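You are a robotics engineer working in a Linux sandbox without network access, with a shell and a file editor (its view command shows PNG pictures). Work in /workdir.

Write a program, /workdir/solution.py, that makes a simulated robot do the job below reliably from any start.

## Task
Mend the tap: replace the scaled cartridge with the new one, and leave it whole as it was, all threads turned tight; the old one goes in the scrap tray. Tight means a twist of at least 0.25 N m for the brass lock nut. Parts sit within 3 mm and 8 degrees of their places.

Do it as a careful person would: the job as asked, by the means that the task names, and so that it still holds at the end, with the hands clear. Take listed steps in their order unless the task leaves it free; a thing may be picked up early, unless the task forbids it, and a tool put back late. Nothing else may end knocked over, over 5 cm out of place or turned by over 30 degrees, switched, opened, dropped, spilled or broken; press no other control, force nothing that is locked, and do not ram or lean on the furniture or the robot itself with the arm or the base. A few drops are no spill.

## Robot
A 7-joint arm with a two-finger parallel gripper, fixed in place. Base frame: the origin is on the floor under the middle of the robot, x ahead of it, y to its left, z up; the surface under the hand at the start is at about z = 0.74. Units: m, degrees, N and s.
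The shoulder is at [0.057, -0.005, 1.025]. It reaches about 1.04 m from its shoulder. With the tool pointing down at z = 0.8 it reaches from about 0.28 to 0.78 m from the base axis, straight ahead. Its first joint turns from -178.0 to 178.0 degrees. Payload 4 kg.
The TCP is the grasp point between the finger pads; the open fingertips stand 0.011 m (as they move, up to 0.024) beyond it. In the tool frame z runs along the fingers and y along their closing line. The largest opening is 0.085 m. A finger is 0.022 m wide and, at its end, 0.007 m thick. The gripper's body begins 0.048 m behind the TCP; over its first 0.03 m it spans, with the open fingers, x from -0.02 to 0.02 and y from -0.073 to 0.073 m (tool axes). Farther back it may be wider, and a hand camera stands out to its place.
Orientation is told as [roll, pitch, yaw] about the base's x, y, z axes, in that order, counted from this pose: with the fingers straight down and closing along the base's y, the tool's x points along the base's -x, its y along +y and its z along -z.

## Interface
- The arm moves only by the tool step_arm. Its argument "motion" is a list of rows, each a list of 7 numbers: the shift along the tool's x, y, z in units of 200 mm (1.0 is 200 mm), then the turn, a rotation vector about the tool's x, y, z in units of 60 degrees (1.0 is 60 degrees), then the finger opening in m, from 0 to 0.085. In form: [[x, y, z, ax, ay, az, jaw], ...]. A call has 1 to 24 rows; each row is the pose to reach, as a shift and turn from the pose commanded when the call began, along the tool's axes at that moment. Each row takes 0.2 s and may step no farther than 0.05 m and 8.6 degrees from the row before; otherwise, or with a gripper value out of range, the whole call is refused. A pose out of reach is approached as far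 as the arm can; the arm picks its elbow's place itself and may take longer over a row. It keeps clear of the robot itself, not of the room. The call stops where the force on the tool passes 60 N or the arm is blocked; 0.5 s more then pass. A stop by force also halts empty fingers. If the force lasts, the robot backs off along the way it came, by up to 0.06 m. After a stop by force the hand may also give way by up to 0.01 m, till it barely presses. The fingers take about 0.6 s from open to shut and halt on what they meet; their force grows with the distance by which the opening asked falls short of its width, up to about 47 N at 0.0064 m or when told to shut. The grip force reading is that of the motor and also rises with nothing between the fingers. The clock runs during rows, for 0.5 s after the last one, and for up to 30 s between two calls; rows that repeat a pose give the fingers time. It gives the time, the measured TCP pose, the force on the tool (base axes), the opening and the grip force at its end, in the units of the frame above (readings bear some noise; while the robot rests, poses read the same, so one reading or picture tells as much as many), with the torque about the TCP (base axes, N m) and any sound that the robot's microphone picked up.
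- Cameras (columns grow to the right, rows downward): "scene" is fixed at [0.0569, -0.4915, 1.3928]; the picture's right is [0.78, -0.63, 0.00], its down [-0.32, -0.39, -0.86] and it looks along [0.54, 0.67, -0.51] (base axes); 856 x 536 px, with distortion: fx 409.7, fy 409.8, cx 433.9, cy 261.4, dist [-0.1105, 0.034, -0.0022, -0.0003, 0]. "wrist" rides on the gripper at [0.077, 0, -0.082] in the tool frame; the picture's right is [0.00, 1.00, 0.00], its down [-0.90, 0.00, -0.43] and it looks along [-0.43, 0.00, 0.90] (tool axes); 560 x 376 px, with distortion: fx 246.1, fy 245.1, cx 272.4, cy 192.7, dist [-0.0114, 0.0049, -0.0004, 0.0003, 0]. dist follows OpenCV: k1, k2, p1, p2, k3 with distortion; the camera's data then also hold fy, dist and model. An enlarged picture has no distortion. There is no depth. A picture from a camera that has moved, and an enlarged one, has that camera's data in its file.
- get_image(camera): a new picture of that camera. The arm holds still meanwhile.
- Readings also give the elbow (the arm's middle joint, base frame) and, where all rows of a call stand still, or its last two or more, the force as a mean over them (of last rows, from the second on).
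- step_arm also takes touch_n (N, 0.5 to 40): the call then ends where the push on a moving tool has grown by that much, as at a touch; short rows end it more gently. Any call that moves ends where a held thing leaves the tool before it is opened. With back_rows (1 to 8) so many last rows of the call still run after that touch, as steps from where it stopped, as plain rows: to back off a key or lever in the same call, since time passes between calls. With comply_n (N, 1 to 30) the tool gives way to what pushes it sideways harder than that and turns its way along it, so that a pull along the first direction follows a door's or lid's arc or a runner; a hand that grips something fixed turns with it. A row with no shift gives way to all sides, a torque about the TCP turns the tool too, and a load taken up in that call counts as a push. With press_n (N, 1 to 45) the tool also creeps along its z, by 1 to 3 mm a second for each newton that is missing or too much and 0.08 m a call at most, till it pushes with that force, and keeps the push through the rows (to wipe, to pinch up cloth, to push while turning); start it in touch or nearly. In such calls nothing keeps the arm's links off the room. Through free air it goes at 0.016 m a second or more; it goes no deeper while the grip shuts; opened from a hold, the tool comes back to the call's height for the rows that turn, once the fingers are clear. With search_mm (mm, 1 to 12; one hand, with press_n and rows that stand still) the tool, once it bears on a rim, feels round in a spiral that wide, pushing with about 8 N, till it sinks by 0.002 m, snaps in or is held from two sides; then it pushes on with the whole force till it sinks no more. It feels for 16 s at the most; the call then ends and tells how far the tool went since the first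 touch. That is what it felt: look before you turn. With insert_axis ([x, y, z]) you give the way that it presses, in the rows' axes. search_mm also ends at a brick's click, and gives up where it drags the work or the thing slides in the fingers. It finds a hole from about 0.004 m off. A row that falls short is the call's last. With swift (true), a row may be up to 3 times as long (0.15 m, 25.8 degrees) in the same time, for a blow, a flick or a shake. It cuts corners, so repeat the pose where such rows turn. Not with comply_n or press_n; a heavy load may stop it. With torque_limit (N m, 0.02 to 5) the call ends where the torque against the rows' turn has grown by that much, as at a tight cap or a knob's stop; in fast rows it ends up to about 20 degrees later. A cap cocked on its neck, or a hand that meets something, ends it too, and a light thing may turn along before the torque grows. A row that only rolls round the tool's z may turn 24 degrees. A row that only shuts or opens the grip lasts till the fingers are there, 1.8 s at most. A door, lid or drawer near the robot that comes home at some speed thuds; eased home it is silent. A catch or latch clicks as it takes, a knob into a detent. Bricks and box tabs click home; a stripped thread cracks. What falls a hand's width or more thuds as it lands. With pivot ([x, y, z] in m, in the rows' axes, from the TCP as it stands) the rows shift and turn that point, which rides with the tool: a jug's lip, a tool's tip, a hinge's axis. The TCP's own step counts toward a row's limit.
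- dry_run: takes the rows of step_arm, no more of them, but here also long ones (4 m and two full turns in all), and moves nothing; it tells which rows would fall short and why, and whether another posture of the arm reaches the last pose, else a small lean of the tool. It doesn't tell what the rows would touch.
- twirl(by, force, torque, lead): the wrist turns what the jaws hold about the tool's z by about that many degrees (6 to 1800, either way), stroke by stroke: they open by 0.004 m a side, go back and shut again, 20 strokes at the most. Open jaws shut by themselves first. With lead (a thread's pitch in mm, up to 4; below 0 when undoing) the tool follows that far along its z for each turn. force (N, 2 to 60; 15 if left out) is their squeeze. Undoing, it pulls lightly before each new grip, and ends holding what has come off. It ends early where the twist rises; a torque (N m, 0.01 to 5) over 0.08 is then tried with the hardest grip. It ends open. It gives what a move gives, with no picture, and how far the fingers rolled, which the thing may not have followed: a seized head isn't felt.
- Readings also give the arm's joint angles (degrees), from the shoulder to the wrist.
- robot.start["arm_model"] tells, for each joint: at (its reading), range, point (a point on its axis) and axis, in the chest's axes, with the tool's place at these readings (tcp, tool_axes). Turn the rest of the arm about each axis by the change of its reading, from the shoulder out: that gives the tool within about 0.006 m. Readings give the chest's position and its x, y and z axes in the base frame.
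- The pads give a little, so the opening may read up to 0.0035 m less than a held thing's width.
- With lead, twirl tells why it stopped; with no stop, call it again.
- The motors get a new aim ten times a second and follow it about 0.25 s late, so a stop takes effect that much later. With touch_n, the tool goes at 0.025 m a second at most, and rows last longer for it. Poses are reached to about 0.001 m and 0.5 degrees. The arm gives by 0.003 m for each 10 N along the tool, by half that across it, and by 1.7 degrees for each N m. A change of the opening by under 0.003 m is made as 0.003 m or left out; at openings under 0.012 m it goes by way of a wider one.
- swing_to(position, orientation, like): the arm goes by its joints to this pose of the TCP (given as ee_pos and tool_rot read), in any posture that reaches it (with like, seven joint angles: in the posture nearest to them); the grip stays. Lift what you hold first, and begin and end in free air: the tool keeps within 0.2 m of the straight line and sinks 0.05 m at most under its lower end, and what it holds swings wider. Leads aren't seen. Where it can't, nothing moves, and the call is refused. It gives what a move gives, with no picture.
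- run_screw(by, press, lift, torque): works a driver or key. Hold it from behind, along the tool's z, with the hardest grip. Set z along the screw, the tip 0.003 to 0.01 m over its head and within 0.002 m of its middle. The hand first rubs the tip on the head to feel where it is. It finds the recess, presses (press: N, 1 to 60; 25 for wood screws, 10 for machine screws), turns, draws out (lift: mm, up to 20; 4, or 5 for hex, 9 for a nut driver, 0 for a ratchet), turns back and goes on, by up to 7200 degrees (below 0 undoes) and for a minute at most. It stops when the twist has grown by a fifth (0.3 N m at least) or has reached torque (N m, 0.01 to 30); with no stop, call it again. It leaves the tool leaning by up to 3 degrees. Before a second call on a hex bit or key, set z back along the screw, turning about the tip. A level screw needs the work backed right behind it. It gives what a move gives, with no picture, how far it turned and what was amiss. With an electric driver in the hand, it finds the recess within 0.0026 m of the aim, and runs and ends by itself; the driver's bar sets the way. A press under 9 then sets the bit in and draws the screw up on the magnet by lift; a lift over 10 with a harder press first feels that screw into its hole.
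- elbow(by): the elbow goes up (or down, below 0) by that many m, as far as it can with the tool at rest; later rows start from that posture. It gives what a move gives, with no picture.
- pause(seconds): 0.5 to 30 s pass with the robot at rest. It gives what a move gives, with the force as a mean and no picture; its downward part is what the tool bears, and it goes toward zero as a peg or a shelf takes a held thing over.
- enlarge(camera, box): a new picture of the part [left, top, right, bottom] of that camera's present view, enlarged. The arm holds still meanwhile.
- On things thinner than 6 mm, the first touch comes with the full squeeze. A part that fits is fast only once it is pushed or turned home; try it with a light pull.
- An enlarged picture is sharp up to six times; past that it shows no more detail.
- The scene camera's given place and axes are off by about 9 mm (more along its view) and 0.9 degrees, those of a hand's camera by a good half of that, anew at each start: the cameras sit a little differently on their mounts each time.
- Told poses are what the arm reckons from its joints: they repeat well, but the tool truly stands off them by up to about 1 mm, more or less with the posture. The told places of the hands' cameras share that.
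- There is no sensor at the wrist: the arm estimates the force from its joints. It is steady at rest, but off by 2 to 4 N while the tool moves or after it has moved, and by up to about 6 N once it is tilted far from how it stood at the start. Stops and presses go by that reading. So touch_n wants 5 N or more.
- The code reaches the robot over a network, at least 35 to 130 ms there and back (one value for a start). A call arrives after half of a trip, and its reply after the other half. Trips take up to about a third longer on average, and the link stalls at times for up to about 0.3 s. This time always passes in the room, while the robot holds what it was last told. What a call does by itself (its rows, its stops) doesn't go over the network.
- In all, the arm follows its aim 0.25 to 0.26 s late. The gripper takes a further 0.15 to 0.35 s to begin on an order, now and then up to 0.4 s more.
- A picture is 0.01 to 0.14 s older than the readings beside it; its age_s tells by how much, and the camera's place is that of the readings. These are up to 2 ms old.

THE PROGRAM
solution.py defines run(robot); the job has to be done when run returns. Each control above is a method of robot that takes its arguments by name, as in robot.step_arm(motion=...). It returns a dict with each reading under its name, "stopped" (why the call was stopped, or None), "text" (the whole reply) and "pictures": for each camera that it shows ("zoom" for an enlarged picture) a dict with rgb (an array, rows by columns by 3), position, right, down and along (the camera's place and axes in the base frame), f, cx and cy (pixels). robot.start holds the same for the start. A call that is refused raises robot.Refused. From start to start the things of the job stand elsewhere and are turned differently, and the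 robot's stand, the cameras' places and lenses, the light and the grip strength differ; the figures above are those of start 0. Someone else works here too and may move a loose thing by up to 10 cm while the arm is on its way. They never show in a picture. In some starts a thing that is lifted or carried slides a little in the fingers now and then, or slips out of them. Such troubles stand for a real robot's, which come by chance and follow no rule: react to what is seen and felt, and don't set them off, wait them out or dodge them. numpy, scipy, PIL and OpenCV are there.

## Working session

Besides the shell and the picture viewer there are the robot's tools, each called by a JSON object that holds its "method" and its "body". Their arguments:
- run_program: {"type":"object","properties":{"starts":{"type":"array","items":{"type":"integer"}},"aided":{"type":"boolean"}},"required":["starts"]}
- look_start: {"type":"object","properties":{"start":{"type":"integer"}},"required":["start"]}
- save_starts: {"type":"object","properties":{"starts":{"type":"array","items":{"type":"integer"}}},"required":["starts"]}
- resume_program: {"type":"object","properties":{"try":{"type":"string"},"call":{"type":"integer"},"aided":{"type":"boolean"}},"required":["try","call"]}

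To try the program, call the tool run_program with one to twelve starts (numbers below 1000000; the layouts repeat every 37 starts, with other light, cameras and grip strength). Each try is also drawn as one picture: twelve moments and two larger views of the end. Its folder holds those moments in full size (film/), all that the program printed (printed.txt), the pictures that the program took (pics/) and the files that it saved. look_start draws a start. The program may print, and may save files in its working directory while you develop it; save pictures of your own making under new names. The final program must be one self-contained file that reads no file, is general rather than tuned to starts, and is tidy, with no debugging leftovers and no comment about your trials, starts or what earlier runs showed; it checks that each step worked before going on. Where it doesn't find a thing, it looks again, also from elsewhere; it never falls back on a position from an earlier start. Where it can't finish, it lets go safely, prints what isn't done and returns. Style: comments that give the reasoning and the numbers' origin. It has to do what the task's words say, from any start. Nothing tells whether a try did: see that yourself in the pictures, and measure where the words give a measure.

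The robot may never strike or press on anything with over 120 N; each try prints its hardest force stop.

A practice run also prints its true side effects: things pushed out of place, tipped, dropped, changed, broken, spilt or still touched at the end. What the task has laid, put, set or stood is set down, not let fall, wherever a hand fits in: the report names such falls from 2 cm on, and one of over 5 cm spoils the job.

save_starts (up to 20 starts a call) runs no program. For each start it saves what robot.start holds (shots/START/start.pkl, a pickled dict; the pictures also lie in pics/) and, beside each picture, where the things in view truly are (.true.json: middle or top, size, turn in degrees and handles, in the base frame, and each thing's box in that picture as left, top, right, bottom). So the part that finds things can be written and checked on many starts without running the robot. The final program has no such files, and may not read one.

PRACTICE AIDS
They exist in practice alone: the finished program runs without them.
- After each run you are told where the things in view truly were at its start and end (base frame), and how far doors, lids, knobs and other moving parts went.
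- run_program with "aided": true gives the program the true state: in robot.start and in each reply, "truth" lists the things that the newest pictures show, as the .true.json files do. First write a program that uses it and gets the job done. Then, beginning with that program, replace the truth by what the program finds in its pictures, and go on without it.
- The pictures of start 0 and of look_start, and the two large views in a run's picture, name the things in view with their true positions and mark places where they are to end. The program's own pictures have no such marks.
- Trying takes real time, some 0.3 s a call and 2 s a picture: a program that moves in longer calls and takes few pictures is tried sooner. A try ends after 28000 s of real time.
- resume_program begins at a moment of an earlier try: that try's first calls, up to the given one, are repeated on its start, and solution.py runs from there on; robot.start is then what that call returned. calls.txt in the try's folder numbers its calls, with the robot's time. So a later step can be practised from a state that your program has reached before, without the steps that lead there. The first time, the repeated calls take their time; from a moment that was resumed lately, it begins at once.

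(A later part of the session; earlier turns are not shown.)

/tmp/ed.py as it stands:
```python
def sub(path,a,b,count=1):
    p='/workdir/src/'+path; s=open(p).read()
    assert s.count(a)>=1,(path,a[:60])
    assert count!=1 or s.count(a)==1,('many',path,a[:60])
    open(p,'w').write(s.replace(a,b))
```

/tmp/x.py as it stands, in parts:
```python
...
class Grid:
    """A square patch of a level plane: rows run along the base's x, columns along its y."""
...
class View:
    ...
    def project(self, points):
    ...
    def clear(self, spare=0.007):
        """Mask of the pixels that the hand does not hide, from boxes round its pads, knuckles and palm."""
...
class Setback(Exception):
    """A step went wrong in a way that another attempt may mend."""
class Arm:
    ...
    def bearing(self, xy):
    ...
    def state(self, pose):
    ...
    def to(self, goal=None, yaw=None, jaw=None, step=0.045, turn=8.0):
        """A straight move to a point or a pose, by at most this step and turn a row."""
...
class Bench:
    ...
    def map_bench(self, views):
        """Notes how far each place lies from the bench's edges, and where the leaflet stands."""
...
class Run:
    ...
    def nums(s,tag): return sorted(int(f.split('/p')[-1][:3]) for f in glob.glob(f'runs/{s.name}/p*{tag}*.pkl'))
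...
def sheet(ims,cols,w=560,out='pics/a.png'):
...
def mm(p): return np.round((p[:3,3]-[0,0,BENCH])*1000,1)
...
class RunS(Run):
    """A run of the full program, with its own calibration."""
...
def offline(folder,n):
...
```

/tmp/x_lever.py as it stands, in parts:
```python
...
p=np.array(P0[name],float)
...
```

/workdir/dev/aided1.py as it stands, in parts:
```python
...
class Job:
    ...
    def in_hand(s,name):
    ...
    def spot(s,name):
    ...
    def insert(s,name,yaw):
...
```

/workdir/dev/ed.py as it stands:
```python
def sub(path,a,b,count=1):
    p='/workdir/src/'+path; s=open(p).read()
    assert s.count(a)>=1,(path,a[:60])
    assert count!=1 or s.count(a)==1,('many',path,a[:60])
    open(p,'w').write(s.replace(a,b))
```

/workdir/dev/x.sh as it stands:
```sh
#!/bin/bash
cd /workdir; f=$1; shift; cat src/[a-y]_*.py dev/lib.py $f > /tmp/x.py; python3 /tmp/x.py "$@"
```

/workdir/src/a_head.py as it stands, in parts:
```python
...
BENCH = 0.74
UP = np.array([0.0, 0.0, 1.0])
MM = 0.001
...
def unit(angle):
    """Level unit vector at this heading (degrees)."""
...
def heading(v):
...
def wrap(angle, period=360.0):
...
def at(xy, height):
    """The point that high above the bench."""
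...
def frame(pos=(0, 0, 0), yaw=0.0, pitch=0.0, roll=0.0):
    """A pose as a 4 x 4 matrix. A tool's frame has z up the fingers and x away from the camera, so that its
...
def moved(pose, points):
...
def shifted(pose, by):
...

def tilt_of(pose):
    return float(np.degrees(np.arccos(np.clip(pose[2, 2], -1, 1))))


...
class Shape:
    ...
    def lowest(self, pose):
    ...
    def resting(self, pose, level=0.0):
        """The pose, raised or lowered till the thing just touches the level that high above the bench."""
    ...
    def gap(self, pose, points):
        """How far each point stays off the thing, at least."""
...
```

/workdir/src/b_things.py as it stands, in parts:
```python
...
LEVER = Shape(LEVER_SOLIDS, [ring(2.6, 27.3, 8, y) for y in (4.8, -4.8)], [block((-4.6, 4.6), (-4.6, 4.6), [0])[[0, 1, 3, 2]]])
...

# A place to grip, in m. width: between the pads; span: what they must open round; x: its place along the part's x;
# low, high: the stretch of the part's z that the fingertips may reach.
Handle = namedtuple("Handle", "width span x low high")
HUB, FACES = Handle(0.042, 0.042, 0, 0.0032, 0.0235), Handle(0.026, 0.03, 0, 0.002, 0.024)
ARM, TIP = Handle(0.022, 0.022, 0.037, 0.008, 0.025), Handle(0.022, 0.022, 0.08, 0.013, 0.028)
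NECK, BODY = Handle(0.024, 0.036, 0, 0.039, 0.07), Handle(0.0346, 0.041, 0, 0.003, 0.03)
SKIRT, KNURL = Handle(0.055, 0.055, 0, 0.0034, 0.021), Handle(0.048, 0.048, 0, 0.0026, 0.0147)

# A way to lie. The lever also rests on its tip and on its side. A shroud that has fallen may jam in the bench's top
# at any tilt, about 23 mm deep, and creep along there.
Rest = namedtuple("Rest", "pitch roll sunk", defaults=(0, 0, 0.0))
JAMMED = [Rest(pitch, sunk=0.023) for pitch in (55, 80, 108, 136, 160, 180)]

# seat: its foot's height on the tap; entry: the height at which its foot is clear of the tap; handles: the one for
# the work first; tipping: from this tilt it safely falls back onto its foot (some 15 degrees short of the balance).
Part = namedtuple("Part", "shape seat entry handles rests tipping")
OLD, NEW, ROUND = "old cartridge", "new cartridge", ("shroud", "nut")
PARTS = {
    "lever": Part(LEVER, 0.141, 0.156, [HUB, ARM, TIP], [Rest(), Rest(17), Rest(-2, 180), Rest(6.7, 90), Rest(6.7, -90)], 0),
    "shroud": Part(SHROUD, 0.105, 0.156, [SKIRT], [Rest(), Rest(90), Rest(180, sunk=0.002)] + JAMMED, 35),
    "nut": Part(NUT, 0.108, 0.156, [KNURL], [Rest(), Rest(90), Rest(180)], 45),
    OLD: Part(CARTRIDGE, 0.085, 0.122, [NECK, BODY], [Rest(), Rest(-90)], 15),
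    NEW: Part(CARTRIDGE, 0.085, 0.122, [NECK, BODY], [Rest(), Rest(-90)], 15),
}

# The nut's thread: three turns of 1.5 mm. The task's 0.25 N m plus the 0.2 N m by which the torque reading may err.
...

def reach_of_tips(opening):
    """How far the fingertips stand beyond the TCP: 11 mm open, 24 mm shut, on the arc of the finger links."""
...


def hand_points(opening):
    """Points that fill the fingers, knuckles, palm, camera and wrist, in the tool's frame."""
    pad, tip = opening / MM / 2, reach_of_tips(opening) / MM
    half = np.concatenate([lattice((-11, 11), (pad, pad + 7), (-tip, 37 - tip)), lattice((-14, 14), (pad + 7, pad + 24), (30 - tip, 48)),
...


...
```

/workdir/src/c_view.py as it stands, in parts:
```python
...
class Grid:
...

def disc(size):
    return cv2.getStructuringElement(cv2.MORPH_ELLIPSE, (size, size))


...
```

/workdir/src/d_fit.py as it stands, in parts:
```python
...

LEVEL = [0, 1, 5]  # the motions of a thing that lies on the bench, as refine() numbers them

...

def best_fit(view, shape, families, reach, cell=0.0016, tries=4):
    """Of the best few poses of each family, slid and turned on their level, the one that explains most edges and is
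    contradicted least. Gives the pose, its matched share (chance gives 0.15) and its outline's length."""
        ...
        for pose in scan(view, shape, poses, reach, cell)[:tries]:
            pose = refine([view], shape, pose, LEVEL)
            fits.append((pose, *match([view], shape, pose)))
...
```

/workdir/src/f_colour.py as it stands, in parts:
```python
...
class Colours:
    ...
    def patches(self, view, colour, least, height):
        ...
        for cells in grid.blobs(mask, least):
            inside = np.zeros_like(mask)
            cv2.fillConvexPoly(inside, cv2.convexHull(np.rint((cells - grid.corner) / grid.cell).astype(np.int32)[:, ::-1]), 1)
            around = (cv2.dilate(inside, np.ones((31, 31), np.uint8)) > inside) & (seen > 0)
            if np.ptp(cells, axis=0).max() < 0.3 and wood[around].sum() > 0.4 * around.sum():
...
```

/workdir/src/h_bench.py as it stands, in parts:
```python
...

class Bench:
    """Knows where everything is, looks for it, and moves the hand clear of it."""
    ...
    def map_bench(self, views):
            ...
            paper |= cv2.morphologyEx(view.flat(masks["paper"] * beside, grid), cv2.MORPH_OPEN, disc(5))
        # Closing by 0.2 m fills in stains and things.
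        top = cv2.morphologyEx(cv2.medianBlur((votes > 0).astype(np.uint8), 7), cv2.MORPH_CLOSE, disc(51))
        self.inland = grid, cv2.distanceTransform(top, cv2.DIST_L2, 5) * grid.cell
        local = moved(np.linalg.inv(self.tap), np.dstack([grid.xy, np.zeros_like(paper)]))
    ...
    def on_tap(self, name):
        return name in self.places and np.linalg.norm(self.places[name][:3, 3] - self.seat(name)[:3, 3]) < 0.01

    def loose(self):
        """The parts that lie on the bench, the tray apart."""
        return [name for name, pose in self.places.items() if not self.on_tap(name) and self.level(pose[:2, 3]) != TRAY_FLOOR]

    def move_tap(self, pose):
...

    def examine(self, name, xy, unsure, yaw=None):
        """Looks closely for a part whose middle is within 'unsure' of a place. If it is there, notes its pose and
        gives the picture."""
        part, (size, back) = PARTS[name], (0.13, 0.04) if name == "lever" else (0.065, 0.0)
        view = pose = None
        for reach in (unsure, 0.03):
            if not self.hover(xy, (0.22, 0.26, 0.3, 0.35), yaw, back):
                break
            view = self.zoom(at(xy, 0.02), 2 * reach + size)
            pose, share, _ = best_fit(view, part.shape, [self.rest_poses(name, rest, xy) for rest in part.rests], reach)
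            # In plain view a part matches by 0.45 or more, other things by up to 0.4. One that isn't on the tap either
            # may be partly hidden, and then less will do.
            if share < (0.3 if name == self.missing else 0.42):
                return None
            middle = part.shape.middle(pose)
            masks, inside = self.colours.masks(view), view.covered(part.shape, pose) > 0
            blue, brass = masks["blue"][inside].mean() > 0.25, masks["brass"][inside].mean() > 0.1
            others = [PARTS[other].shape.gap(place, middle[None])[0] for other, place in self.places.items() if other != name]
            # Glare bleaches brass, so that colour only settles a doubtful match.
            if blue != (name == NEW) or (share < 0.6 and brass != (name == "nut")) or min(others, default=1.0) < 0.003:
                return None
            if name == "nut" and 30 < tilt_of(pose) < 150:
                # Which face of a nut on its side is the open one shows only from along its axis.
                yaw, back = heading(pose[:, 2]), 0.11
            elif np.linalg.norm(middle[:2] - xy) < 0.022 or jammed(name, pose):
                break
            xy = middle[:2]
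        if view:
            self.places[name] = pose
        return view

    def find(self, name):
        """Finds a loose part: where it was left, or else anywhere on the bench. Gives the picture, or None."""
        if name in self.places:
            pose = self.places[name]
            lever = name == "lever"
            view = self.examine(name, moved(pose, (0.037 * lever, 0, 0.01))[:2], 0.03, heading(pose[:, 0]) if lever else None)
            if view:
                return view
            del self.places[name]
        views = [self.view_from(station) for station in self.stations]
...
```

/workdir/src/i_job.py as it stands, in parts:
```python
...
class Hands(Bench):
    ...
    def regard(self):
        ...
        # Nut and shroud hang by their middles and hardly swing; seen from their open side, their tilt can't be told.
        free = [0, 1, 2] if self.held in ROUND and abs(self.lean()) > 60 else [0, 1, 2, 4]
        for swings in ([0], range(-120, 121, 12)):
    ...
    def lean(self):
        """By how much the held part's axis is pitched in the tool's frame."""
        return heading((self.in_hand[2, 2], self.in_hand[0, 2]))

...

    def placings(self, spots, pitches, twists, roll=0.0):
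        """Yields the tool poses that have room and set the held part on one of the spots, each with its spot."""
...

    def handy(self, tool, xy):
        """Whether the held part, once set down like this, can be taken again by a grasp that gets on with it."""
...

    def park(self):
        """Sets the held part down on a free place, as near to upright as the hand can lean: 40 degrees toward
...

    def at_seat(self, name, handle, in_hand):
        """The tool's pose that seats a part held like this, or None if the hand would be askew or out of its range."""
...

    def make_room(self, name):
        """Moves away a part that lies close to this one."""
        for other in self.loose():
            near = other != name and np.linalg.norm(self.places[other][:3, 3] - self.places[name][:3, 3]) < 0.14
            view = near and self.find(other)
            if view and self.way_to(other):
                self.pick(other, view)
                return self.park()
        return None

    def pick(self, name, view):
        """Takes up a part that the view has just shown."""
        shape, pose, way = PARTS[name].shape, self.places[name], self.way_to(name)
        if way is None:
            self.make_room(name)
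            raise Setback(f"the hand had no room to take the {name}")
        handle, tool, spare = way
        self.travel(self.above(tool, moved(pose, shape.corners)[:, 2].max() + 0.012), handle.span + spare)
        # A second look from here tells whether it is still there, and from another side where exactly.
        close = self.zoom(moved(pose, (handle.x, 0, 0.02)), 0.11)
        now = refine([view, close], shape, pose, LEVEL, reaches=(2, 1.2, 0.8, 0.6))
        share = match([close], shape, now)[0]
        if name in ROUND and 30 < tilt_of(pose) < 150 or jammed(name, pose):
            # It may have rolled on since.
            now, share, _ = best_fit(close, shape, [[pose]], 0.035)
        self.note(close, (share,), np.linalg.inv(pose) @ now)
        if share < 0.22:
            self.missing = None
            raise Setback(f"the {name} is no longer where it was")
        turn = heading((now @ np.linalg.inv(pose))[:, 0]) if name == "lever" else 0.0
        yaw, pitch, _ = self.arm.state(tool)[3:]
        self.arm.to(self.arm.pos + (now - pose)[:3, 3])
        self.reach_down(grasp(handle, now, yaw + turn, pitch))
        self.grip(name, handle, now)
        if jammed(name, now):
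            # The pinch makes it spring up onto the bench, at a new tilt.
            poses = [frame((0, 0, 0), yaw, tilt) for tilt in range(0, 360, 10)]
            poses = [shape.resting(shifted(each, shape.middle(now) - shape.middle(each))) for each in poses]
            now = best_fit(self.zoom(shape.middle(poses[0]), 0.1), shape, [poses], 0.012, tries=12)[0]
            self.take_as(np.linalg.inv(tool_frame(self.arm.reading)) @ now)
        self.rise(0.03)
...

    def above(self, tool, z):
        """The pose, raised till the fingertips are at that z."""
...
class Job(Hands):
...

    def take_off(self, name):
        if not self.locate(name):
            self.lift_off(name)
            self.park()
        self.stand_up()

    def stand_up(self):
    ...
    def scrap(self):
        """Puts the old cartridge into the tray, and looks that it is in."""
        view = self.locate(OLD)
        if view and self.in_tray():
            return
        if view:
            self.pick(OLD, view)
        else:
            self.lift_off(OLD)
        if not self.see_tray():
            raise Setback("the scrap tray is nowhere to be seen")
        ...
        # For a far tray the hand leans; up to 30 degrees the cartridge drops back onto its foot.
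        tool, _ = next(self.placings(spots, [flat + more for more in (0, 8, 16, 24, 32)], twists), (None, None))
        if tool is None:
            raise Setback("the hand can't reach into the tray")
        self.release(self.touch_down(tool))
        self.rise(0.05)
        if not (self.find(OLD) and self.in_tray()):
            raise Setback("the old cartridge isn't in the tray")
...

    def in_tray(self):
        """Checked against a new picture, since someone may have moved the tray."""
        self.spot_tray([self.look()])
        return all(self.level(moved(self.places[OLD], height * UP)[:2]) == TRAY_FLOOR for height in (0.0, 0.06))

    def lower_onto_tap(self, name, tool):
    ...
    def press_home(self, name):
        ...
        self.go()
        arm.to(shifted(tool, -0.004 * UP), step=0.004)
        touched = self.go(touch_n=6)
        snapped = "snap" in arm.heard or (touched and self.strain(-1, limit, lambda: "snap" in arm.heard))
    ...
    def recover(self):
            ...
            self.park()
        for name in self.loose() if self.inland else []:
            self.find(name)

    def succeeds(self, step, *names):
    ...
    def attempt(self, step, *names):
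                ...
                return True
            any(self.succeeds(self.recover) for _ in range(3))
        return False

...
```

```bash
cd /workdir; cp -r src src_026; cat > /tmp/ed1.py <<'EOF'
import sys; sys.path.insert(0,'/workdir/dev')
from ed import sub
B='b_things.py'
sub(B,'''# A place to grip, in m. width: between the pads; span: what they must open round; x: its place along the part's x;
# low, high: the stretch of the part's z that the fingertips may reach.
Handle = namedtuple("Handle", "width span x low high")
HUB, FACES = Handle(0.042, 0.042, 0, 0.0032, 0.0235), Handle(0.026, 0.03, 0, 0.002, 0.024)
ARM, TIP = Handle(0.022, 0.022, 0.037, 0.008, 0.025), Handle(0.022, 0.022, 0.08, 0.013, 0.028)
''','''# A place to grip, in m. width: between the pads; span: what they must open round; x: its place along the part's x;
# low, high: the stretch of the part's z that the fingertips may reach; axial: the pads lie on the part's ends.
Handle = namedtuple("Handle", "width span x low high axial", defaults=[False])
HUB = Handle(0.042, 0.042, 0, 0.0032, 0.0235)
ARM, TIP = Handle(0.022, 0.022, 0.037, 0.008, 0.025), Handle(0.022, 0.022, 0.08, 0.013, 0.028)
''')
sub(B,'''# A way to lie. The lever also rests on its tip and on its side. A shroud that has fallen may jam in the bench's top
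# at any tilt, about 23 mm deep, and creep along there.
Rest = namedtuple("Rest", "pitch roll sunk", defaults=(0, 0, 0.0))
JAMMED = [Rest(pitch, sunk=0.023) for pitch in (55, 80, 108, 136, 160, 180)]

# seat: its foot's height on the tap; entry: the height at which its foot is clear of the tap; handles: the one for
# the work first; tipping: from this tilt it safely falls back onto its foot (some 15 degrees short of the balance).
Part = namedtuple("Part", "shape seat entry handles rests tipping")
OLD, NEW, ROUND = "old cartridge", "new cartridge", ("shroud", "nut")
PARTS = {
    "lever": Part(LEVER, 0.141, 0.156, [HUB, ARM, TIP], [Rest(), Rest(17), Rest(-2, 180), Rest(6.7, 90), Rest(6.7, -90)], 0),
    "shroud": Part(SHROUD, 0.105, 0.156, [SKIRT], [Rest(), Rest(90), Rest(180, sunk=0.002)] + JAMMED, 35),
    "nut": Part(NUT, 0.108, 0.156, [KNURL], [Rest(), Rest(90), Rest(180)], 45),
    OLD: Part(CARTRIDGE, 0.085, 0.122, [NECK, BODY], [Rest(), Rest(-90)], 15),
    NEW: Part(CARTRIDGE, 0.085, 0.122, [NECK, BODY], [Rest(), Rest(-90)], 15),
}
''','''
def ends(length, x=0.0):
    """The handle from end to end of a part that lies on its side. A ring is taken above its axis, where it has a rim."""
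    return Handle(length, length + 0.004, x, length / 2 - 0.011, length / 2 + 0.011, True)


# A way to lie. The lever also rests on its tip and on its side. A shroud that has fallen may jam in the bench's top
# at any tilt, about 23 mm deep or on its side deeper still, and creep along there.
Rest = namedtuple("Rest", "pitch roll sunk", defaults=(0, 0, 0.0))
JAMMED = [Rest(pitch, sunk=0.023) for pitch in (55, 80, 108, 136, 160, 180)] + [Rest(90, sunk=0.03), Rest(90, sunk=0.0425)]

# seat: its foot's height on the tap; entry: the height at which its foot is clear of the tap; handles: the one for
# the work first, the axial one last; tipping: from this tilt it safely falls back onto its foot (some 15 degrees short
# of the balance).
Part = namedtuple("Part", "shape seat entry handles rests tipping")
OLD, NEW, ROUND = "old cartridge", "new cartridge", ("shroud", "nut")
PARTS = {
    "lever": Part(LEVER, 0.141, 0.156, [HUB, ARM, TIP, ends(0.026)],
                  [Rest(), Rest(17), Rest(-2, 180), Rest(6.7, 90), Rest(6.7, -90)], 0),
    "shroud": Part(SHROUD, 0.105, 0.156, [SKIRT, ends(0.0315, -0.012)], [Rest(), Rest(90), Rest(180, sunk=0.002)] + JAMMED, 35),
    "nut": Part(NUT, 0.108, 0.156, [KNURL, ends(0.0173, -0.008)], [Rest(), Rest(90), Rest(180)], 45),
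    OLD: Part(CARTRIDGE, 0.085, 0.122, [NECK, BODY, ends(0.0705)], [Rest(), Rest(-90)], 15),
}
PARTS[NEW] = PARTS[OLD]
''')
sub(B,'''def reach_of_tips(opening):''','''def perched(name, pose):
    return PARTS[name].shape.middle(pose)[2] > BENCH + 0.07


def reach_of_tips(opening):''')
sub(B,'''    pad, tip = opening / MM / 2,''','''    opening = min(opening, 0.085)
    pad, tip = opening / MM / 2,''')

sub('a_head.py','''def tilt_of(pose):''','''def spun(pose, about, yaw):
    """The pose, turned about the upright line through a point."""
    return frame(about, yaw) @ shifted(pose, -about)


def tilt_of(pose):''')

D='d_fit.py'
sub(D,'''LEVEL = [0, 1, 5]  # the motions of a thing that lies on the bench, as refine() numbers them''',
 '''LEVEL, FREE = [0, 1, 5], [0, 1, 2, 3, 4, 5]  # the motions, as refine() numbers them, of a thing on the bench and of any''')
sub(D,'''cell=0.0016, tries=4):
    """Of the best few poses of each family, slid and turned on their level, the one''','''cell=0.0016, tries=4, free=LEVEL):
    """Of the best few poses of each family, slid on their level and refined, the one''')
sub(D,'''pose = refine([view], shape, pose, LEVEL)''','''pose = refine([view], shape, pose, free)''')

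H='h_bench.py'
sub(H,'''        # Closing by 0.2 m fills in stains and things.
        top = cv2.morphologyEx(cv2.medianBlur((votes > 0).astype(np.uint8), 7), cv2.MORPH_CLOSE, disc(51))
''','''        # The top is the largest patch of wood. It is convex, which fills in stains and things.
        top = grid.hull(grid.blobs(cv2.morphologyEx(cv2.medianBlur((votes > 0).astype(np.uint8), 7), cv2.MORPH_OPEN, disc(7)), 0)[0])
''')
sub('c_view.py','''

def disc(size):''','''
    def hull(self, xy):
        """Mask of the convex hull of these places."""
        corners = cv2.convexHull(np.column_stack(self.cells(xy)[::-1]).astype(np.int32))
        return cv2.fillConvexPoly(np.zeros((self.size, self.size), np.uint8), corners, 1)


def disc(size):''')
sub('f_colour.py','''            inside = np.zeros_like(mask)
            cv2.fillConvexPoly(inside, cv2.convexHull(np.rint((cells - grid.corner) / grid.cell).astype(np.int32)[:, ::-1]), 1)
''','''            inside = grid.hull(cells)
''')
sub(H,'''        return name in self.places and np.linalg.norm(self.places[name][:3, 3] - self.seat(name)[:3, 3]) < 0.01

    def loose(self):
        """The parts that lie on the bench, the tray apart."""
        return [name for name, pose in self.places.items() if not self.on_tap(name) and self.level(pose[:2, 3]) != TRAY_FLOOR]
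''','''        return name in self.places and np.allclose(self.places[name], self.seat(name))

    def loose(self):
        """The parts that are lost or lie about: not held, not on the tap and not scrapped."""
        return [name for name in PARTS if not (name == self.held or self.on_tap(name) or (name == OLD and self.in_tray()))]

    def in_tray(self):
        return OLD in self.places and all(self.level(moved(self.places[OLD], z * UP)[:2]) == TRAY_FLOOR for z in (0.0, 0.06))
''')
a=open('/workdir/src/'+H).read(); i=a.index('    def examine(self')
open('/workdir/src/'+H,'w').write(a[:i]+'''    def examine(self, name, xy, unsure, yaw=None):
        """Looks closely for a part whose middle is within 'unsure' of a place. If it is there, notes its pose and
        gives the picture."""
        part, (size, back) = PARTS[name], (0.13, 0.04) if name == "lever" else (0.065, 0.0)
        view = pose = middle = None
        for reach in (unsure, 0.03):
            if not self.hover(xy, HOVER, yaw, back):
                break
            view = self.zoom(at(xy, 0.02), 2 * reach + size)
            pose, share, _ = best_fit(view, part.shape, [self.rest_poses(name, rest, xy) for rest in part.rests], reach)
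            if not self.believable(name, view, pose, share):
                return None
            middle = part.shape.middle(pose)
            if np.linalg.norm(middle[:2] - xy) < 0.022 or jammed(name, pose):
                break
            xy = middle[:2]
        if not view:
            return None
        # Which face of a nut on its side is the open one shows only from along its axis.
        if name == "nut" and 30 < tilt_of(pose) < 150 and self.hover(middle[:2], HOVER, heading(pose[:, 2]), 0.11):
            turned, share, _ = best_fit(self.zoom(middle, 0.125), NUT, [[pose], [spun(pose, middle, 180)]], 0.02)
            pose = spun(pose, middle, 180) if share and turned[:3, 2] @ pose[:3, 2] < 0 else pose
        self.places[name] = pose
        return view

    def believable(self, name, view, pose, share):
        """In plain view a part matches by 0.45 or more, other things by up to 0.4. One that isn't on the tap either may
        be partly hidden, and then less will do. Glare bleaches brass, so that colour only settles a doubtful match."""
        if share < (0.3 if name == self.missing else 0.42):
            return False
        shape, masks = PARTS[name].shape, self.colours.masks(view)
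        inside = view.covered(shape, pose) > 0
        blue, brass = masks["blue"][inside].mean() > 0.25, masks["brass"][inside].mean() > 0.1
        gaps = [PARTS[other].shape.gap(place, shape.middle(pose)[None])[0] for other, place in self.places.items() if other != name]
        return blue == (name == NEW) and (share > 0.6 or brass == (name == "nut")) and min(gaps, default=1.0) > 0.003

    def examine_tap(self, name):
        """Looks for a part that has fallen back onto the tap and hangs there askew. Notes its pose and gives the picture."""
        part, seat, lever = PARTS[name], self.seat(name), name == "lever"
        if not self.hover(self.tap[:2, 3], (0.33, 0.37), heading(self.tap[:, 0]), 0.03 * lever):
            return None
        core = np.array([0, 0, part.handles[-1].width / 2])
        view = self.zoom(moved(seat, core), 0.2 if lever else 0.13)
        turns = [(tilt, 0) for tilt in (0, 20, 40, 60, 80)] + [(20, 35), (20, -35), (50, 40), (50, -40)] * lever
        families = [[frame(moved(seat, core + rise * UP), yaw, pitch, roll) @ frame(-core)
                     for rise in (0.006, 0.018, 0.03) for yaw in range(0, 360, 8 if lever else 20)] for pitch, roll in turns]
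        pose, share, _ = best_fit(view, part.shape, families, 0.024, free=FREE)
        if share < 0.36:
            return None
        off = np.linalg.inv(seat) @ pose
        if tilt_of(off) < 12 and np.linalg.norm(off[:2, 3]) < 0.006 and not (lever and abs(heading(off[:, 0])) > 12):
            return None
        self.places[name] = pose
        return view

    def find(self, name):
        """Finds a loose part: where it was left, anywhere on the bench, or askew on the tap. Gives the picture, or None."""
        if name in self.places:
            pose, lever = self.places.pop(name), name == "lever"
            xy, yaw = moved(pose, (0.037 * lever, 0, 0.01))[:2], heading(pose[:, 0]) if lever else None
            self.places[name] = pose
            view = self.examine_tap(name) if perched(name, pose) else self.examine(name, xy, 0.03, yaw)
            if view:
                return view
            del self.places[name]
        views = [self.view_from(station) for station in self.stations]
        self.spot_tray(views)
        leads = (self.blue_leads(views) if name == NEW else self.change_leads(views))[:6]
        for xy in leads:
            view = self.examine(name, xy, 0.05)
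            if view:
                return view
        self.unfit += leads
        return self.examine_tap(name)
''')
sub(H,'''            pose, lever = self.places.pop(name), name == "lever"
            xy, yaw = moved(pose, (0.037 * lever, 0, 0.01))[:2], heading(pose[:, 0]) if lever else None
            self.places[name] = pose
''','''            pose, lever = self.places[name], name == "lever"
            xy, yaw = moved(pose, (0.037 * lever, 0, 0.01))[:2], heading(pose[:, 0]) if lever else None
''')
sub(H,'''class Bench:''','''HOVER = (0.22, 0.26, 0.3, 0.35)  # the camera's heights for a close look; at the first, the fingertips are 0.13 m up


class Bench:''')

J='i_job.py'
sub(J,'''        free = [0, 1, 2] if self.held in ROUND and abs(self.lean()) > 60 else [0, 1, 2, 4]''',
'''        free = [0, 1, 2] if self.held in ROUND and tilt_of(self.in_hand) > 60 else [0, 1, 2, 4]''')
sub(J,'''        return heading((self.in_hand[2, 2], self.in_hand[0, 2]))''','''        return 0.0 if self.handle.axial else heading((self.in_hand[2, 2], self.in_hand[0, 2]))''')
a=open('/workdir/src/'+J).read(); i=a.index('    def placings('); k=a.index('    def handy(')
a=a[:i]+'''    def placings(self, spots, leans, twists):
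        """Yields the tool poses that have room and set the held part on one of the spots, each with its spot.
        A lean is the hand's pitch and roll."""
        name, shape = self.held, PARTS[self.held].shape
        for (pitch, roll), xy, twist in itertools.product(leans, spots, twists):
            pose = frame(yaw=self.arm.bearing(xy) + twist, roll=roll) @ frame(pitch=pitch) @ self.in_hand
            middle = shape.middle(pose)[:2]
            if name == "lever" and pose[2, 0] < -0.35:
                # It lands on its tip, which will be 60 mm from its middle once it lies flat.
                middle = shape.lowest(pose)[:2] - 0.06 * unit(heading(pose[:, 1]) - 90)
            tool = shape.resting(shifted(pose, at(xy - middle, 0)), self.level(xy)) @ np.linalg.inv(self.in_hand)
            # If the fingertips reach lower than the part, they touch first and it drops the last few mm.
            opened = self.handle.span + (0.004 if roll else self.SPARE)
            tips = min(moved(tool, hand_points(opening))[:, 2].min() for opening in (self.handle.width, opened))
            tool = shifted(tool, np.clip(BENCH + 0.002 - tips, 0, 0.008) * UP)
            if self.room(tool, self.handle.width) > 0.004 and self.fits(tool, opened):
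                yield tool, xy

'''+a[k:]
i=a.index('    def park('); k=a.index('    def at_seat(')
a=a[:i]+'''    def leans(self):
        """The hand's pitches and rolls that set the held part down as near to upright as can be, the best first.
        It can lean 40 degrees toward the camera or 62 away from it."""
        part, lean = PARTS[self.held], self.lean()
        if self.held == "lever" and self.handle.axial:
            # From its side the lever tips onto its foot at 31 degrees.
            pitch = np.clip(wrap(heading(self.in_hand[[0, 2], 0]), 180), -40, 62)
            return [(pitch, 45 * np.sign(self.in_hand[1, 2])), (pitch, 0)]
        if self.held == "lever":
            # It turns over by way of its tip, which grips the bench only if the lever stands on it within 10 degrees.
            # If the hand can't lean that far, it is set down as it lay, where a better grasp has room.
            sense = np.sign(self.in_hand[1, 1])
            droop = (sense * lean + 90) % 360 - 90
            pitches = [np.clip(-sense * droop, -low, high) for low, high in ((50, 70), (40, 60), (30, 45))]
            pitches = [p for p in pitches if droop + sense * p < (100 if self.handle is HUB else 40)] + [wrap(180 - lean)]
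        else:
            # A nut or shroud that is upside down goes on its side first.
            wanted = [(wrap(side * rest.pitch - lean), 2 if rest.pitch else part.tipping) for rest in part.rests[:3] for side in (1, -1)]
            pitches = [np.clip(p, -40, 62) for p, slack in wanted if -40 - slack < p < 62 + slack]
        return [(pitch, 0) for pitch in dict.fromkeys(pitches + [0]) if abs(pitch) <= 70]

    def park(self):
        """Sets the held part down on a free place, if possible one where it is handy to take again."""
        usual = 180 if self.held == "lever" else self.arm.twist(self.arm.pose())
        twists, tool = sorted(range(60, 301, 30), key=lambda twist: abs(twist - usual)), None
        for lean in self.leans():
            for placing in itertools.islice(self.placings(self.spots(), [lean], twists), 60):
                if self.handy(*placing):
                    return self.set_down(placing[0])
                tool = placing[0] if tool is None else tool
            if tool is not None:
                return self.set_down(tool)
        raise Setback(f"there is no room to set the {self.held} down")

    def set_down(self, tool):
        pose = self.touch_down(tool)
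        if self.handle is HUB and pose[2, 0] < -0.35:
            pose = self.roll_flat(pose)
        if abs(tool[2, 1]) > 0.5:
            # A rolled hand has a finger under the part, which it draws out along itself.
            self.release(pose, 0.004)
            self.arm.to(moved(self.arm.pose(), 0.04 * UP), step=0.01)
        else:
            self.release(pose)
        self.rise(0.05)

    def grasps(self, name, pose):
        """The ways to take a loose part, the best first, as (handle, tool, gains). A grasp gains if the part can be
        seated with it or turned toward upright; the others only serve to move it into the open."""
        tilt, lever, stuck = tilt_of(pose), name == "lever", jammed(name, pose)
        upright, aside = tilt < 30, lever and abs(pose[2, 1]) > 0.7
        lines = [np.cross(UP, pose[:3, 2])] * (20 < tilt < 160) + [pose[:3, 1]] * lever
        yaws = [heading(line) + turn for line in lines for turn in (-90, 90)]
        yaws = yaws or [self.arm.bearing(pose[:3, 3]) + 180 + turn for turn in sorted(range(-135, 136, 15), key=abs)]
        *across, axial = enumerate(PARTS[name].handles)
        choices = list(itertools.product([] if aside else across, yaws))
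        choices += [(axial, heading(pose[:, 2]) + turn) for turn in (-90, 90) if aside or 65 < tilt < 115]
        ways = []
        for (order, handle), yaw in choices:
            lean = heading((pose[2, 2], pose[:2, 2] @ unit(yaw)))
            plain = [(lean if upright else 0) + more for more in (0, 15, 30, 45, -20, 60)]
            # A part that has to be turned over is taken with the hand leaning one way, to be set down leaning the other.
            sense = pose[:2, 1] @ unit(yaw + 90) if lever else lean * (abs(lean) < 150)
            turns = not (upright or handle.axial or handle.x or name == OLD or stuck)
            righting = [p for p in (55, -35, 50, -30, 60, -40) if turns and p * sense >= 0]
            for rank, pitch in enumerate(righting + plain):
                tool = grasp(handle, pose, yaw, pitch)
                # A jammed shroud is best pinched by its ends: the fingers would meet its round side above the middle.
                gains = (rank < len(righting) or name == OLD or aside or (stuck and handle.axial)
                         or self.at_seat(name, handle, np.linalg.inv(tool) @ pose) is not None)
                ways.append(((not gains, rank + 3 * order), handle, tool, gains))
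        return [way[1:] for way in sorted(ways, key=lambda way: way[0])]

'''+a[k:]
i=a.index('    def make_room('); k=a.index('    def above(')
a=a[:i]+'''    def make_room(self, name):
        """Moves away a part that lies close to this one."""
        for other in self.loose():
            near = other != name and other in self.places and np.linalg.norm((self.places[other] - self.places[name])[:3, 3]) < 0.14
            view = near and self.find(other)
            if view and self.way_to(other):
                self.pick(other, view)
                return self.park()
        return None

    def look_again(self, name, view, handle):
        """A second look, from over the grasp, tells whether the part is still there, and from another side where exactly."""
        shape, pose = PARTS[name].shape, self.places[name]
        close = self.zoom(moved(pose, (handle.x, 0, 0.02)), 0.11)
        now = refine([view, close], shape, pose, LEVEL, reaches=(2, 1.2, 0.8, 0.6))
        if name in ROUND and 30 < tilt_of(pose) < 150 or jammed(name, pose):
            # It may have rolled or crept on since.
            turned = [spun(pose, shape.middle(pose), turn) for turn in range(-48, 49, 8) if jammed(name, pose) or not turn]
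            rolled, share, _ = best_fit(close, shape, [turned], 0.035)
            now = rolled if share else now
        # It may also lean on something.
        askew = refine([view, close], shape, pose, FREE)
        if perched(name, pose) or match([close], shape, askew)[0] > match([close], shape, now)[0] + 0.12:
            now = askew
        self.note(close, match([close], shape, now), np.linalg.inv(pose) @ now)
        if match([close], shape, now)[0] < 0.22:
            self.missing = None
            raise Setback(f"the {name} is no longer where it was")
        return now

    def pick(self, name, view):
        """Takes up a part that the view has just shown."""
        shape, pose, way = PARTS[name].shape, self.places[name], self.way_to(name)
        if way is None:
            self.make_room(name)
            raise Setback(f"the hand had no room to take the {name}")
        handle, tool, spare = way
        top = max(moved(pose, shape.corners)[:, 2].max(), BENCH + PARTS[name].entry * perched(name, pose))
        self.travel(self.above(tool, top + 0.012), handle.span + spare)
        now = self.look_again(name, view, handle)
        yaw, pitch, _ = self.arm.state(tool)[3:]
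        yaw += heading((now @ np.linalg.inv(pose))[:, 0])
        goal = grasp(handle, now, yaw, pitch)
        self.arm.to(self.arm.pos + (goal - tool)[:3, 3], yaw)
        self.reach_down(goal)
        self.grip(name, handle, now)
        if jammed(name, now):
            # The pinch makes it spring up onto the bench, at a new tilt.
            poses = [frame(yaw=yaw + turn, pitch=90) for turn in (90, -90)] if handle.axial else [frame(yaw=yaw, pitch=tilt) for tilt in range(0, 360, 10)]
            poses = [shape.resting(shifted(each, shape.middle(now) - shape.middle(each))) for each in poses]
            sprung, share, _ = best_fit(self.zoom(shape.middle(poses[0]), 0.1), shape, [poses], 0.012, tries=12)
            self.take_as(np.linalg.inv(tool_frame(self.arm.reading)) @ (sprung if share else poses[0]))
        self.rise(0.05 if perched(name, now) else 0.03)
        self.regard()

'''+a[k:]
open('/workdir/src/'+J,'w').write(a)
sub(J,'''    def take_off(self, name):
        if not self.locate(name):
            self.lift_off(name)
            self.park()
        self.stand_up()
''','''    def take(self, name, view):
        if view:
            self.pick(name, view)
        else:
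            self.lift_off(name)

    def take_off(self, name):
        view = self.locate(name)
        if perched(name, self.places[name]):
            self.take(name, view)
            self.park()
        self.stand_up()
''')
sub(J,'''        view = self.locate(OLD)
        if view and self.in_tray():
            return
        if view:
            self.pick(OLD, view)
        else:
            self.lift_off(OLD)
''','''        view = self.locate(OLD)
        if view and self.scrapped():
            return
        self.take(OLD, view)
''')
sub(J,'''[flat + more for more in (0, 8, 16, 24, 32)], twists)''','''[(flat + more, 0) for more in (0, 8, 16, 24, 32)], twists)''')
sub(J,'''        self.release(self.touch_down(tool))
        self.rise(0.05)
        if not (self.find(OLD) and self.in_tray()):''','''        self.set_down(tool)
        if not (self.find(OLD) and self.scrapped()):''')
sub(J,'''    def in_tray(self):
        """Checked against a new picture, since someone may have moved the tray."""
        self.spot_tray([self.look()])
        return all(self.level(moved(self.places[OLD], height * UP)[:2]) == TRAY_FLOOR for height in (0.0, 0.06))
''','''    def scrapped(self):
        """Checked against a new picture, since someone may have moved the tray."""
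        self.spot_tray([self.look()])
        return self.in_tray()
''')
sub(J,'''        arm.to(shifted(tool, -0.004 * UP), step=0.004)
        touched''','''        arm.to(shifted(tool, -0.009 * UP), step=0.004)
        touched''')
sub(J,'''            if view:
                self.pick(name, view)
            else:
                self.lift_off(name)
            tool = self.at_seat''','''            self.take(name, view)
            tool = self.at_seat''')
sub(J,'''        for name in self.loose() if self.inland else []:
            self.find(name)
''','''        # A lost part is told from the others by their places, so it comes last; the next attempt will look for it.
        for name in sorted(self.loose(), key=lambda name: name not in self.places) if self.inland else []:
            if name in self.places or name != wanted:
                self.find(name)

    def let_go(self):
        """The last resort: lowers the held part onto whatever is under it."""
        self.arm.to(at(self.arm.pos, 0.02), step=0.005)
        self.go(touch_n=6)
        self.release(tool_frame(self.arm.reading) @ self.in_hand)
        self.rise(0.08)
''')
sub(J,'''        # A lost part is told from the others by their places, so it comes last; the next attempt will look for it.
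        for name in sorted(self.loose(), key=lambda name: name not in self.places) if self.inland else []:
            if name in self.places or name != wanted:
                self.find(name)
''','''        # A lost part is told from the others by their places, so it comes last.
        for name in sorted(self.loose(), key=lambda name: name not in self.places) if self.inland else []:
            self.locate(name)
''')
sub(J,'''            any(self.succeeds(self.recover) for _ in range(3))
''','''            if not any(self.succeeds(self.recover) for _ in range(3)) and self.held:
                self.succeeds(self.let_go)
''')
EOF
python3 /tmp/ed1.py; grep -n FACES src/*
```

```text
(no output)
```

```bash
cd /workdir; python3 - <<'EOF'
import sys; sys.path.insert(0,'/workdir/dev')
from ed import sub
J='i_job.py'
sub(J,'''        self.release(pose)
        arm.to(grasp(self.handle''','''        self.release(self.seat("nut"))
        arm.to(grasp(self.handle''')
sub(J,'range(-48, 49, 8)','range(-32, 33, 8)')
EOF
cat > /tmp/t.py <<'EOF'
ims=[]
for f in [f'026_start{k}' for k in range(110,122)]+[d[5:] for d in sorted(glob.glob('runs/020_*'))]:
    n=sorted(int(p[-7:-4]) for p in glob.glob(f'runs/{f}/state_[0-9]*'))[0]
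    job=offline(f,n); R=RunS(f); R.cam=job.camera
    views=[R.view(0),R.view(R.nums('survey')[0])]+job.at_start
    old=job.inland; job.map_bench(views); v=job.at_start[0 if len(ims)%2 else 2]
    im=Image.fromarray(v.rgb); d=ImageDraw.Draw(im)
    for (g,m),c in ((old,(255,0,0)),(job.inland,(0,255,0))):
        edge=g.xy[(m>0)&(m<0.005)]
        for u,w in v.project(np.c_[edge,np.full(len(edge),BENCH)]): d.ellipse((u-1,w-1,u+1,w+1),fill=c)
    d.text((3,3),f,fill=(255,255,0)); ims.append(im)
sheet(ims,5,380)
EOF
dev/x.sh /tmp/t.py
```

```text
(no output)
```

View /workdir/pics/a.png

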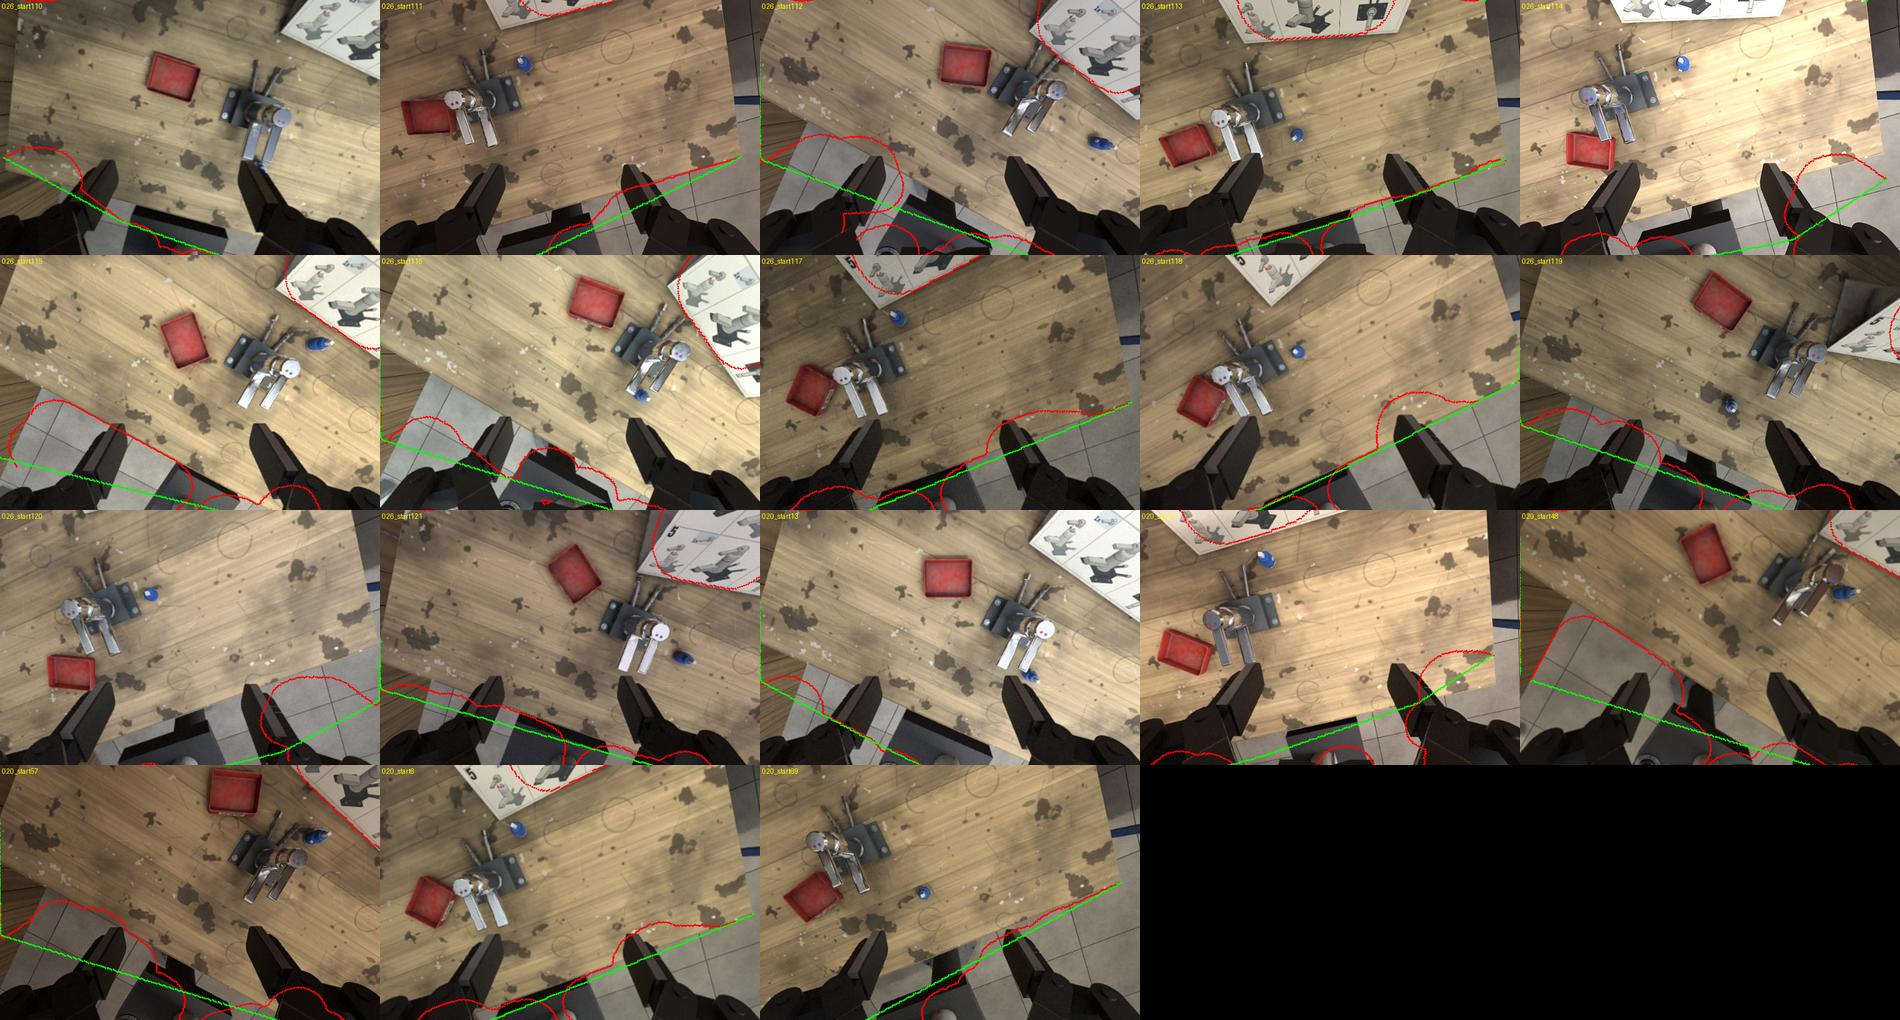

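```bash
cd /workdir; python3 - <<'EOF'
import sys; sys.path.insert(0,'/workdir/dev')
from ed import sub
sub('h_bench.py','''        # The top is the largest patch of wood. It is convex, which fills in stains and things.
        top = grid.hull(grid.blobs(cv2.morphologyEx(cv2.medianBlur((votes > 0).astype(np.uint8), 7), cv2.MORPH_OPEN, disc(7)), 0)[0])
''','''        # The top is the largest patch of wood. Closing it by 0.2 m fills in stains and things.
        wood, top = cv2.medianBlur((votes > 0).astype(np.uint8), 7), np.zeros(votes.shape, np.uint8)
        top[grid.cells(grid.blobs(cv2.morphologyEx(wood, cv2.MORPH_OPEN, disc(7)), 0)[0])] = 1
        top = cv2.morphologyEx(top, cv2.MORPH_CLOSE, disc(51))
''')
sub('c_view.py','''
    def hull(self, xy):
        """Mask of the convex hull of these places."""
        corners = cv2.convexHull(np.column_stack(self.cells(xy)[::-1]).astype(np.int32))
        return cv2.fillConvexPoly(np.zeros((self.size, self.size), np.uint8), corners, 1)
''','')
sub('f_colour.py','''            inside = grid.hull(cells)
''','''            inside = cv2.fillConvexPoly(np.zeros_like(mask), cv2.convexHull(np.column_stack(grid.cells(cells)[::-1]).astype(np.int32)), 1)
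''')
EOF
dev/x.sh /tmp/t.py
```

```text
(no output)
```

View /workdir/pics/a.png

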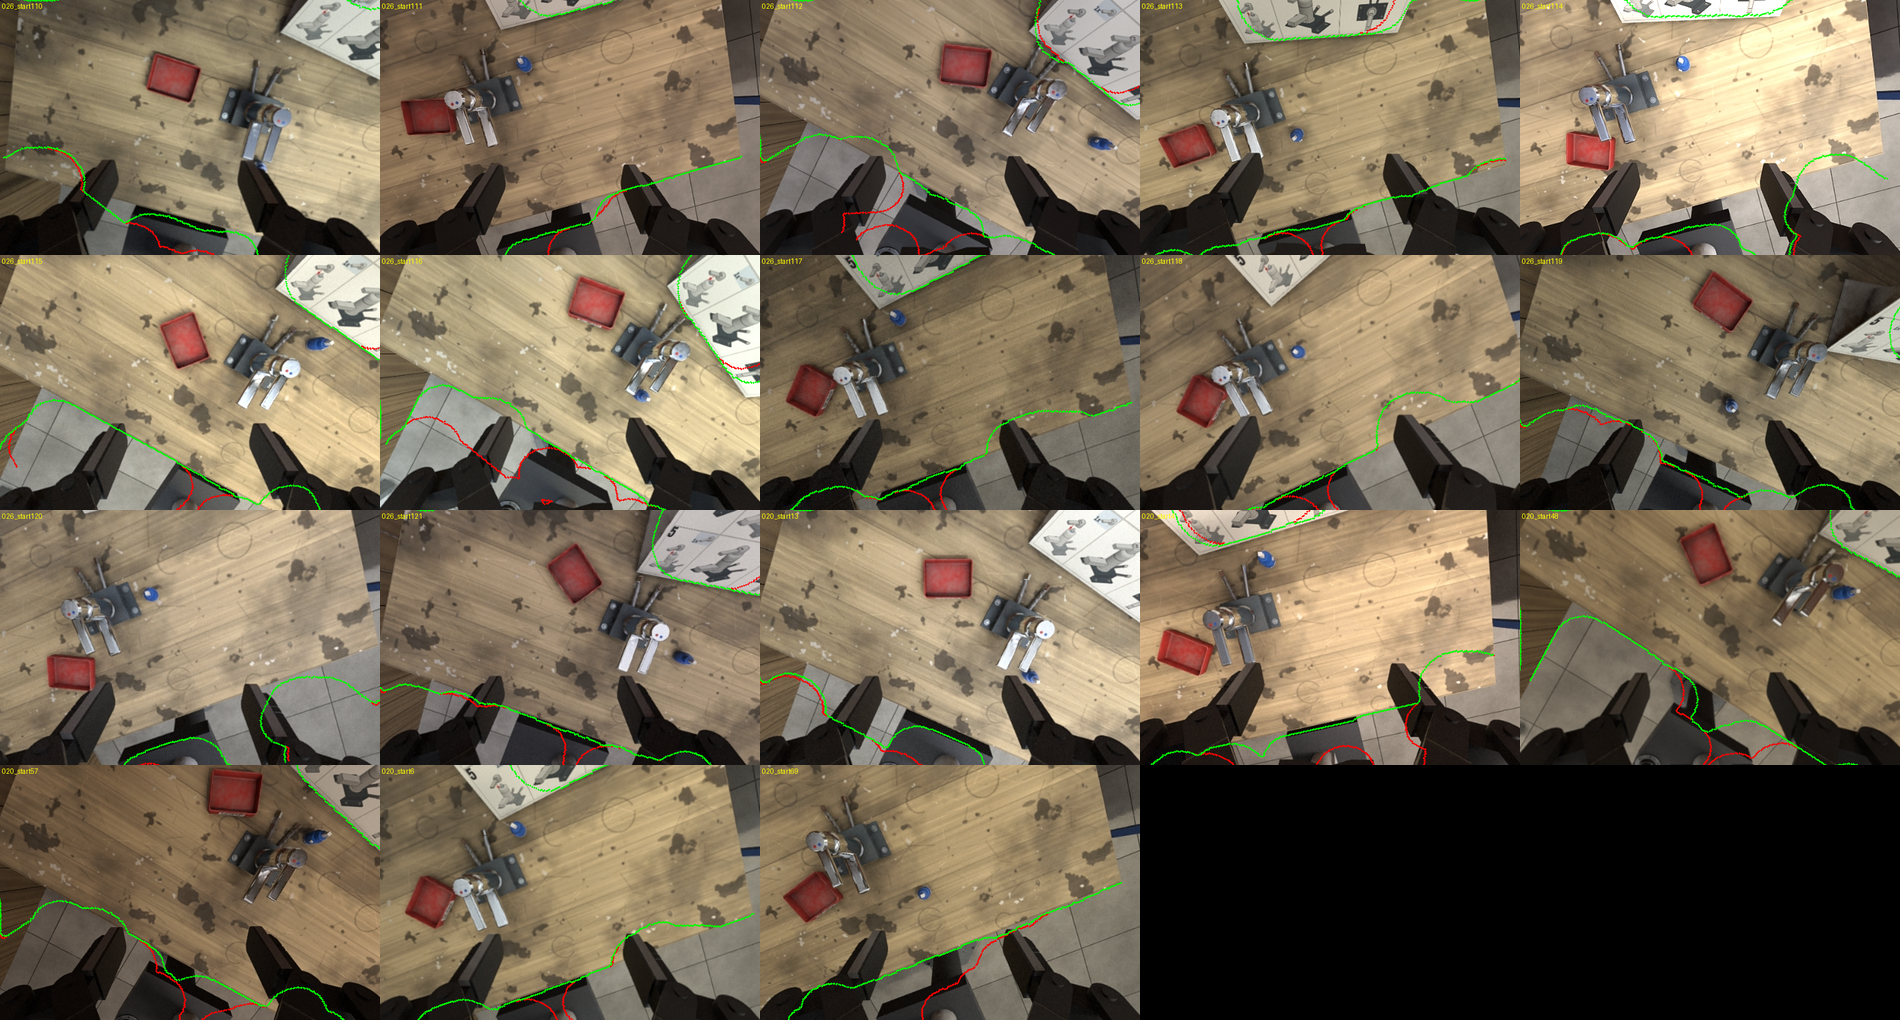

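```bash
cd /workdir; cat > /tmp/t2.py <<'EOF'
ims=[]
for f in ['026_start114','026_start120','020_start48','026_start119','020_start4']:
    n=sorted(int(p[-7:-4]) for p in glob.glob(f'runs/{f}/state_[0-9]*'))[0]
    job=offline(f,n); R=RunS(f); R.cam=job.camera
    views=[R.view(0),R.view(R.nums('survey')[0])]+job.at_start
    g=Grid(job.tap[:3,3],0.7,0.004); w=sum(v.flat(job.colours.masks(v)['wood'],g).astype(float) for v in views); s=sum(v.flat(v.clear(),g).astype(float) for v in views)
    ims.append(Image.fromarray(np.dstack([(s-w)*42,w*42,0*w]).astype(np.uint8)[::-1,::-1]))
sheet(ims,5,351)
EOF
dev/x.sh /tmp/t2.py
```

```text
(no output)
```

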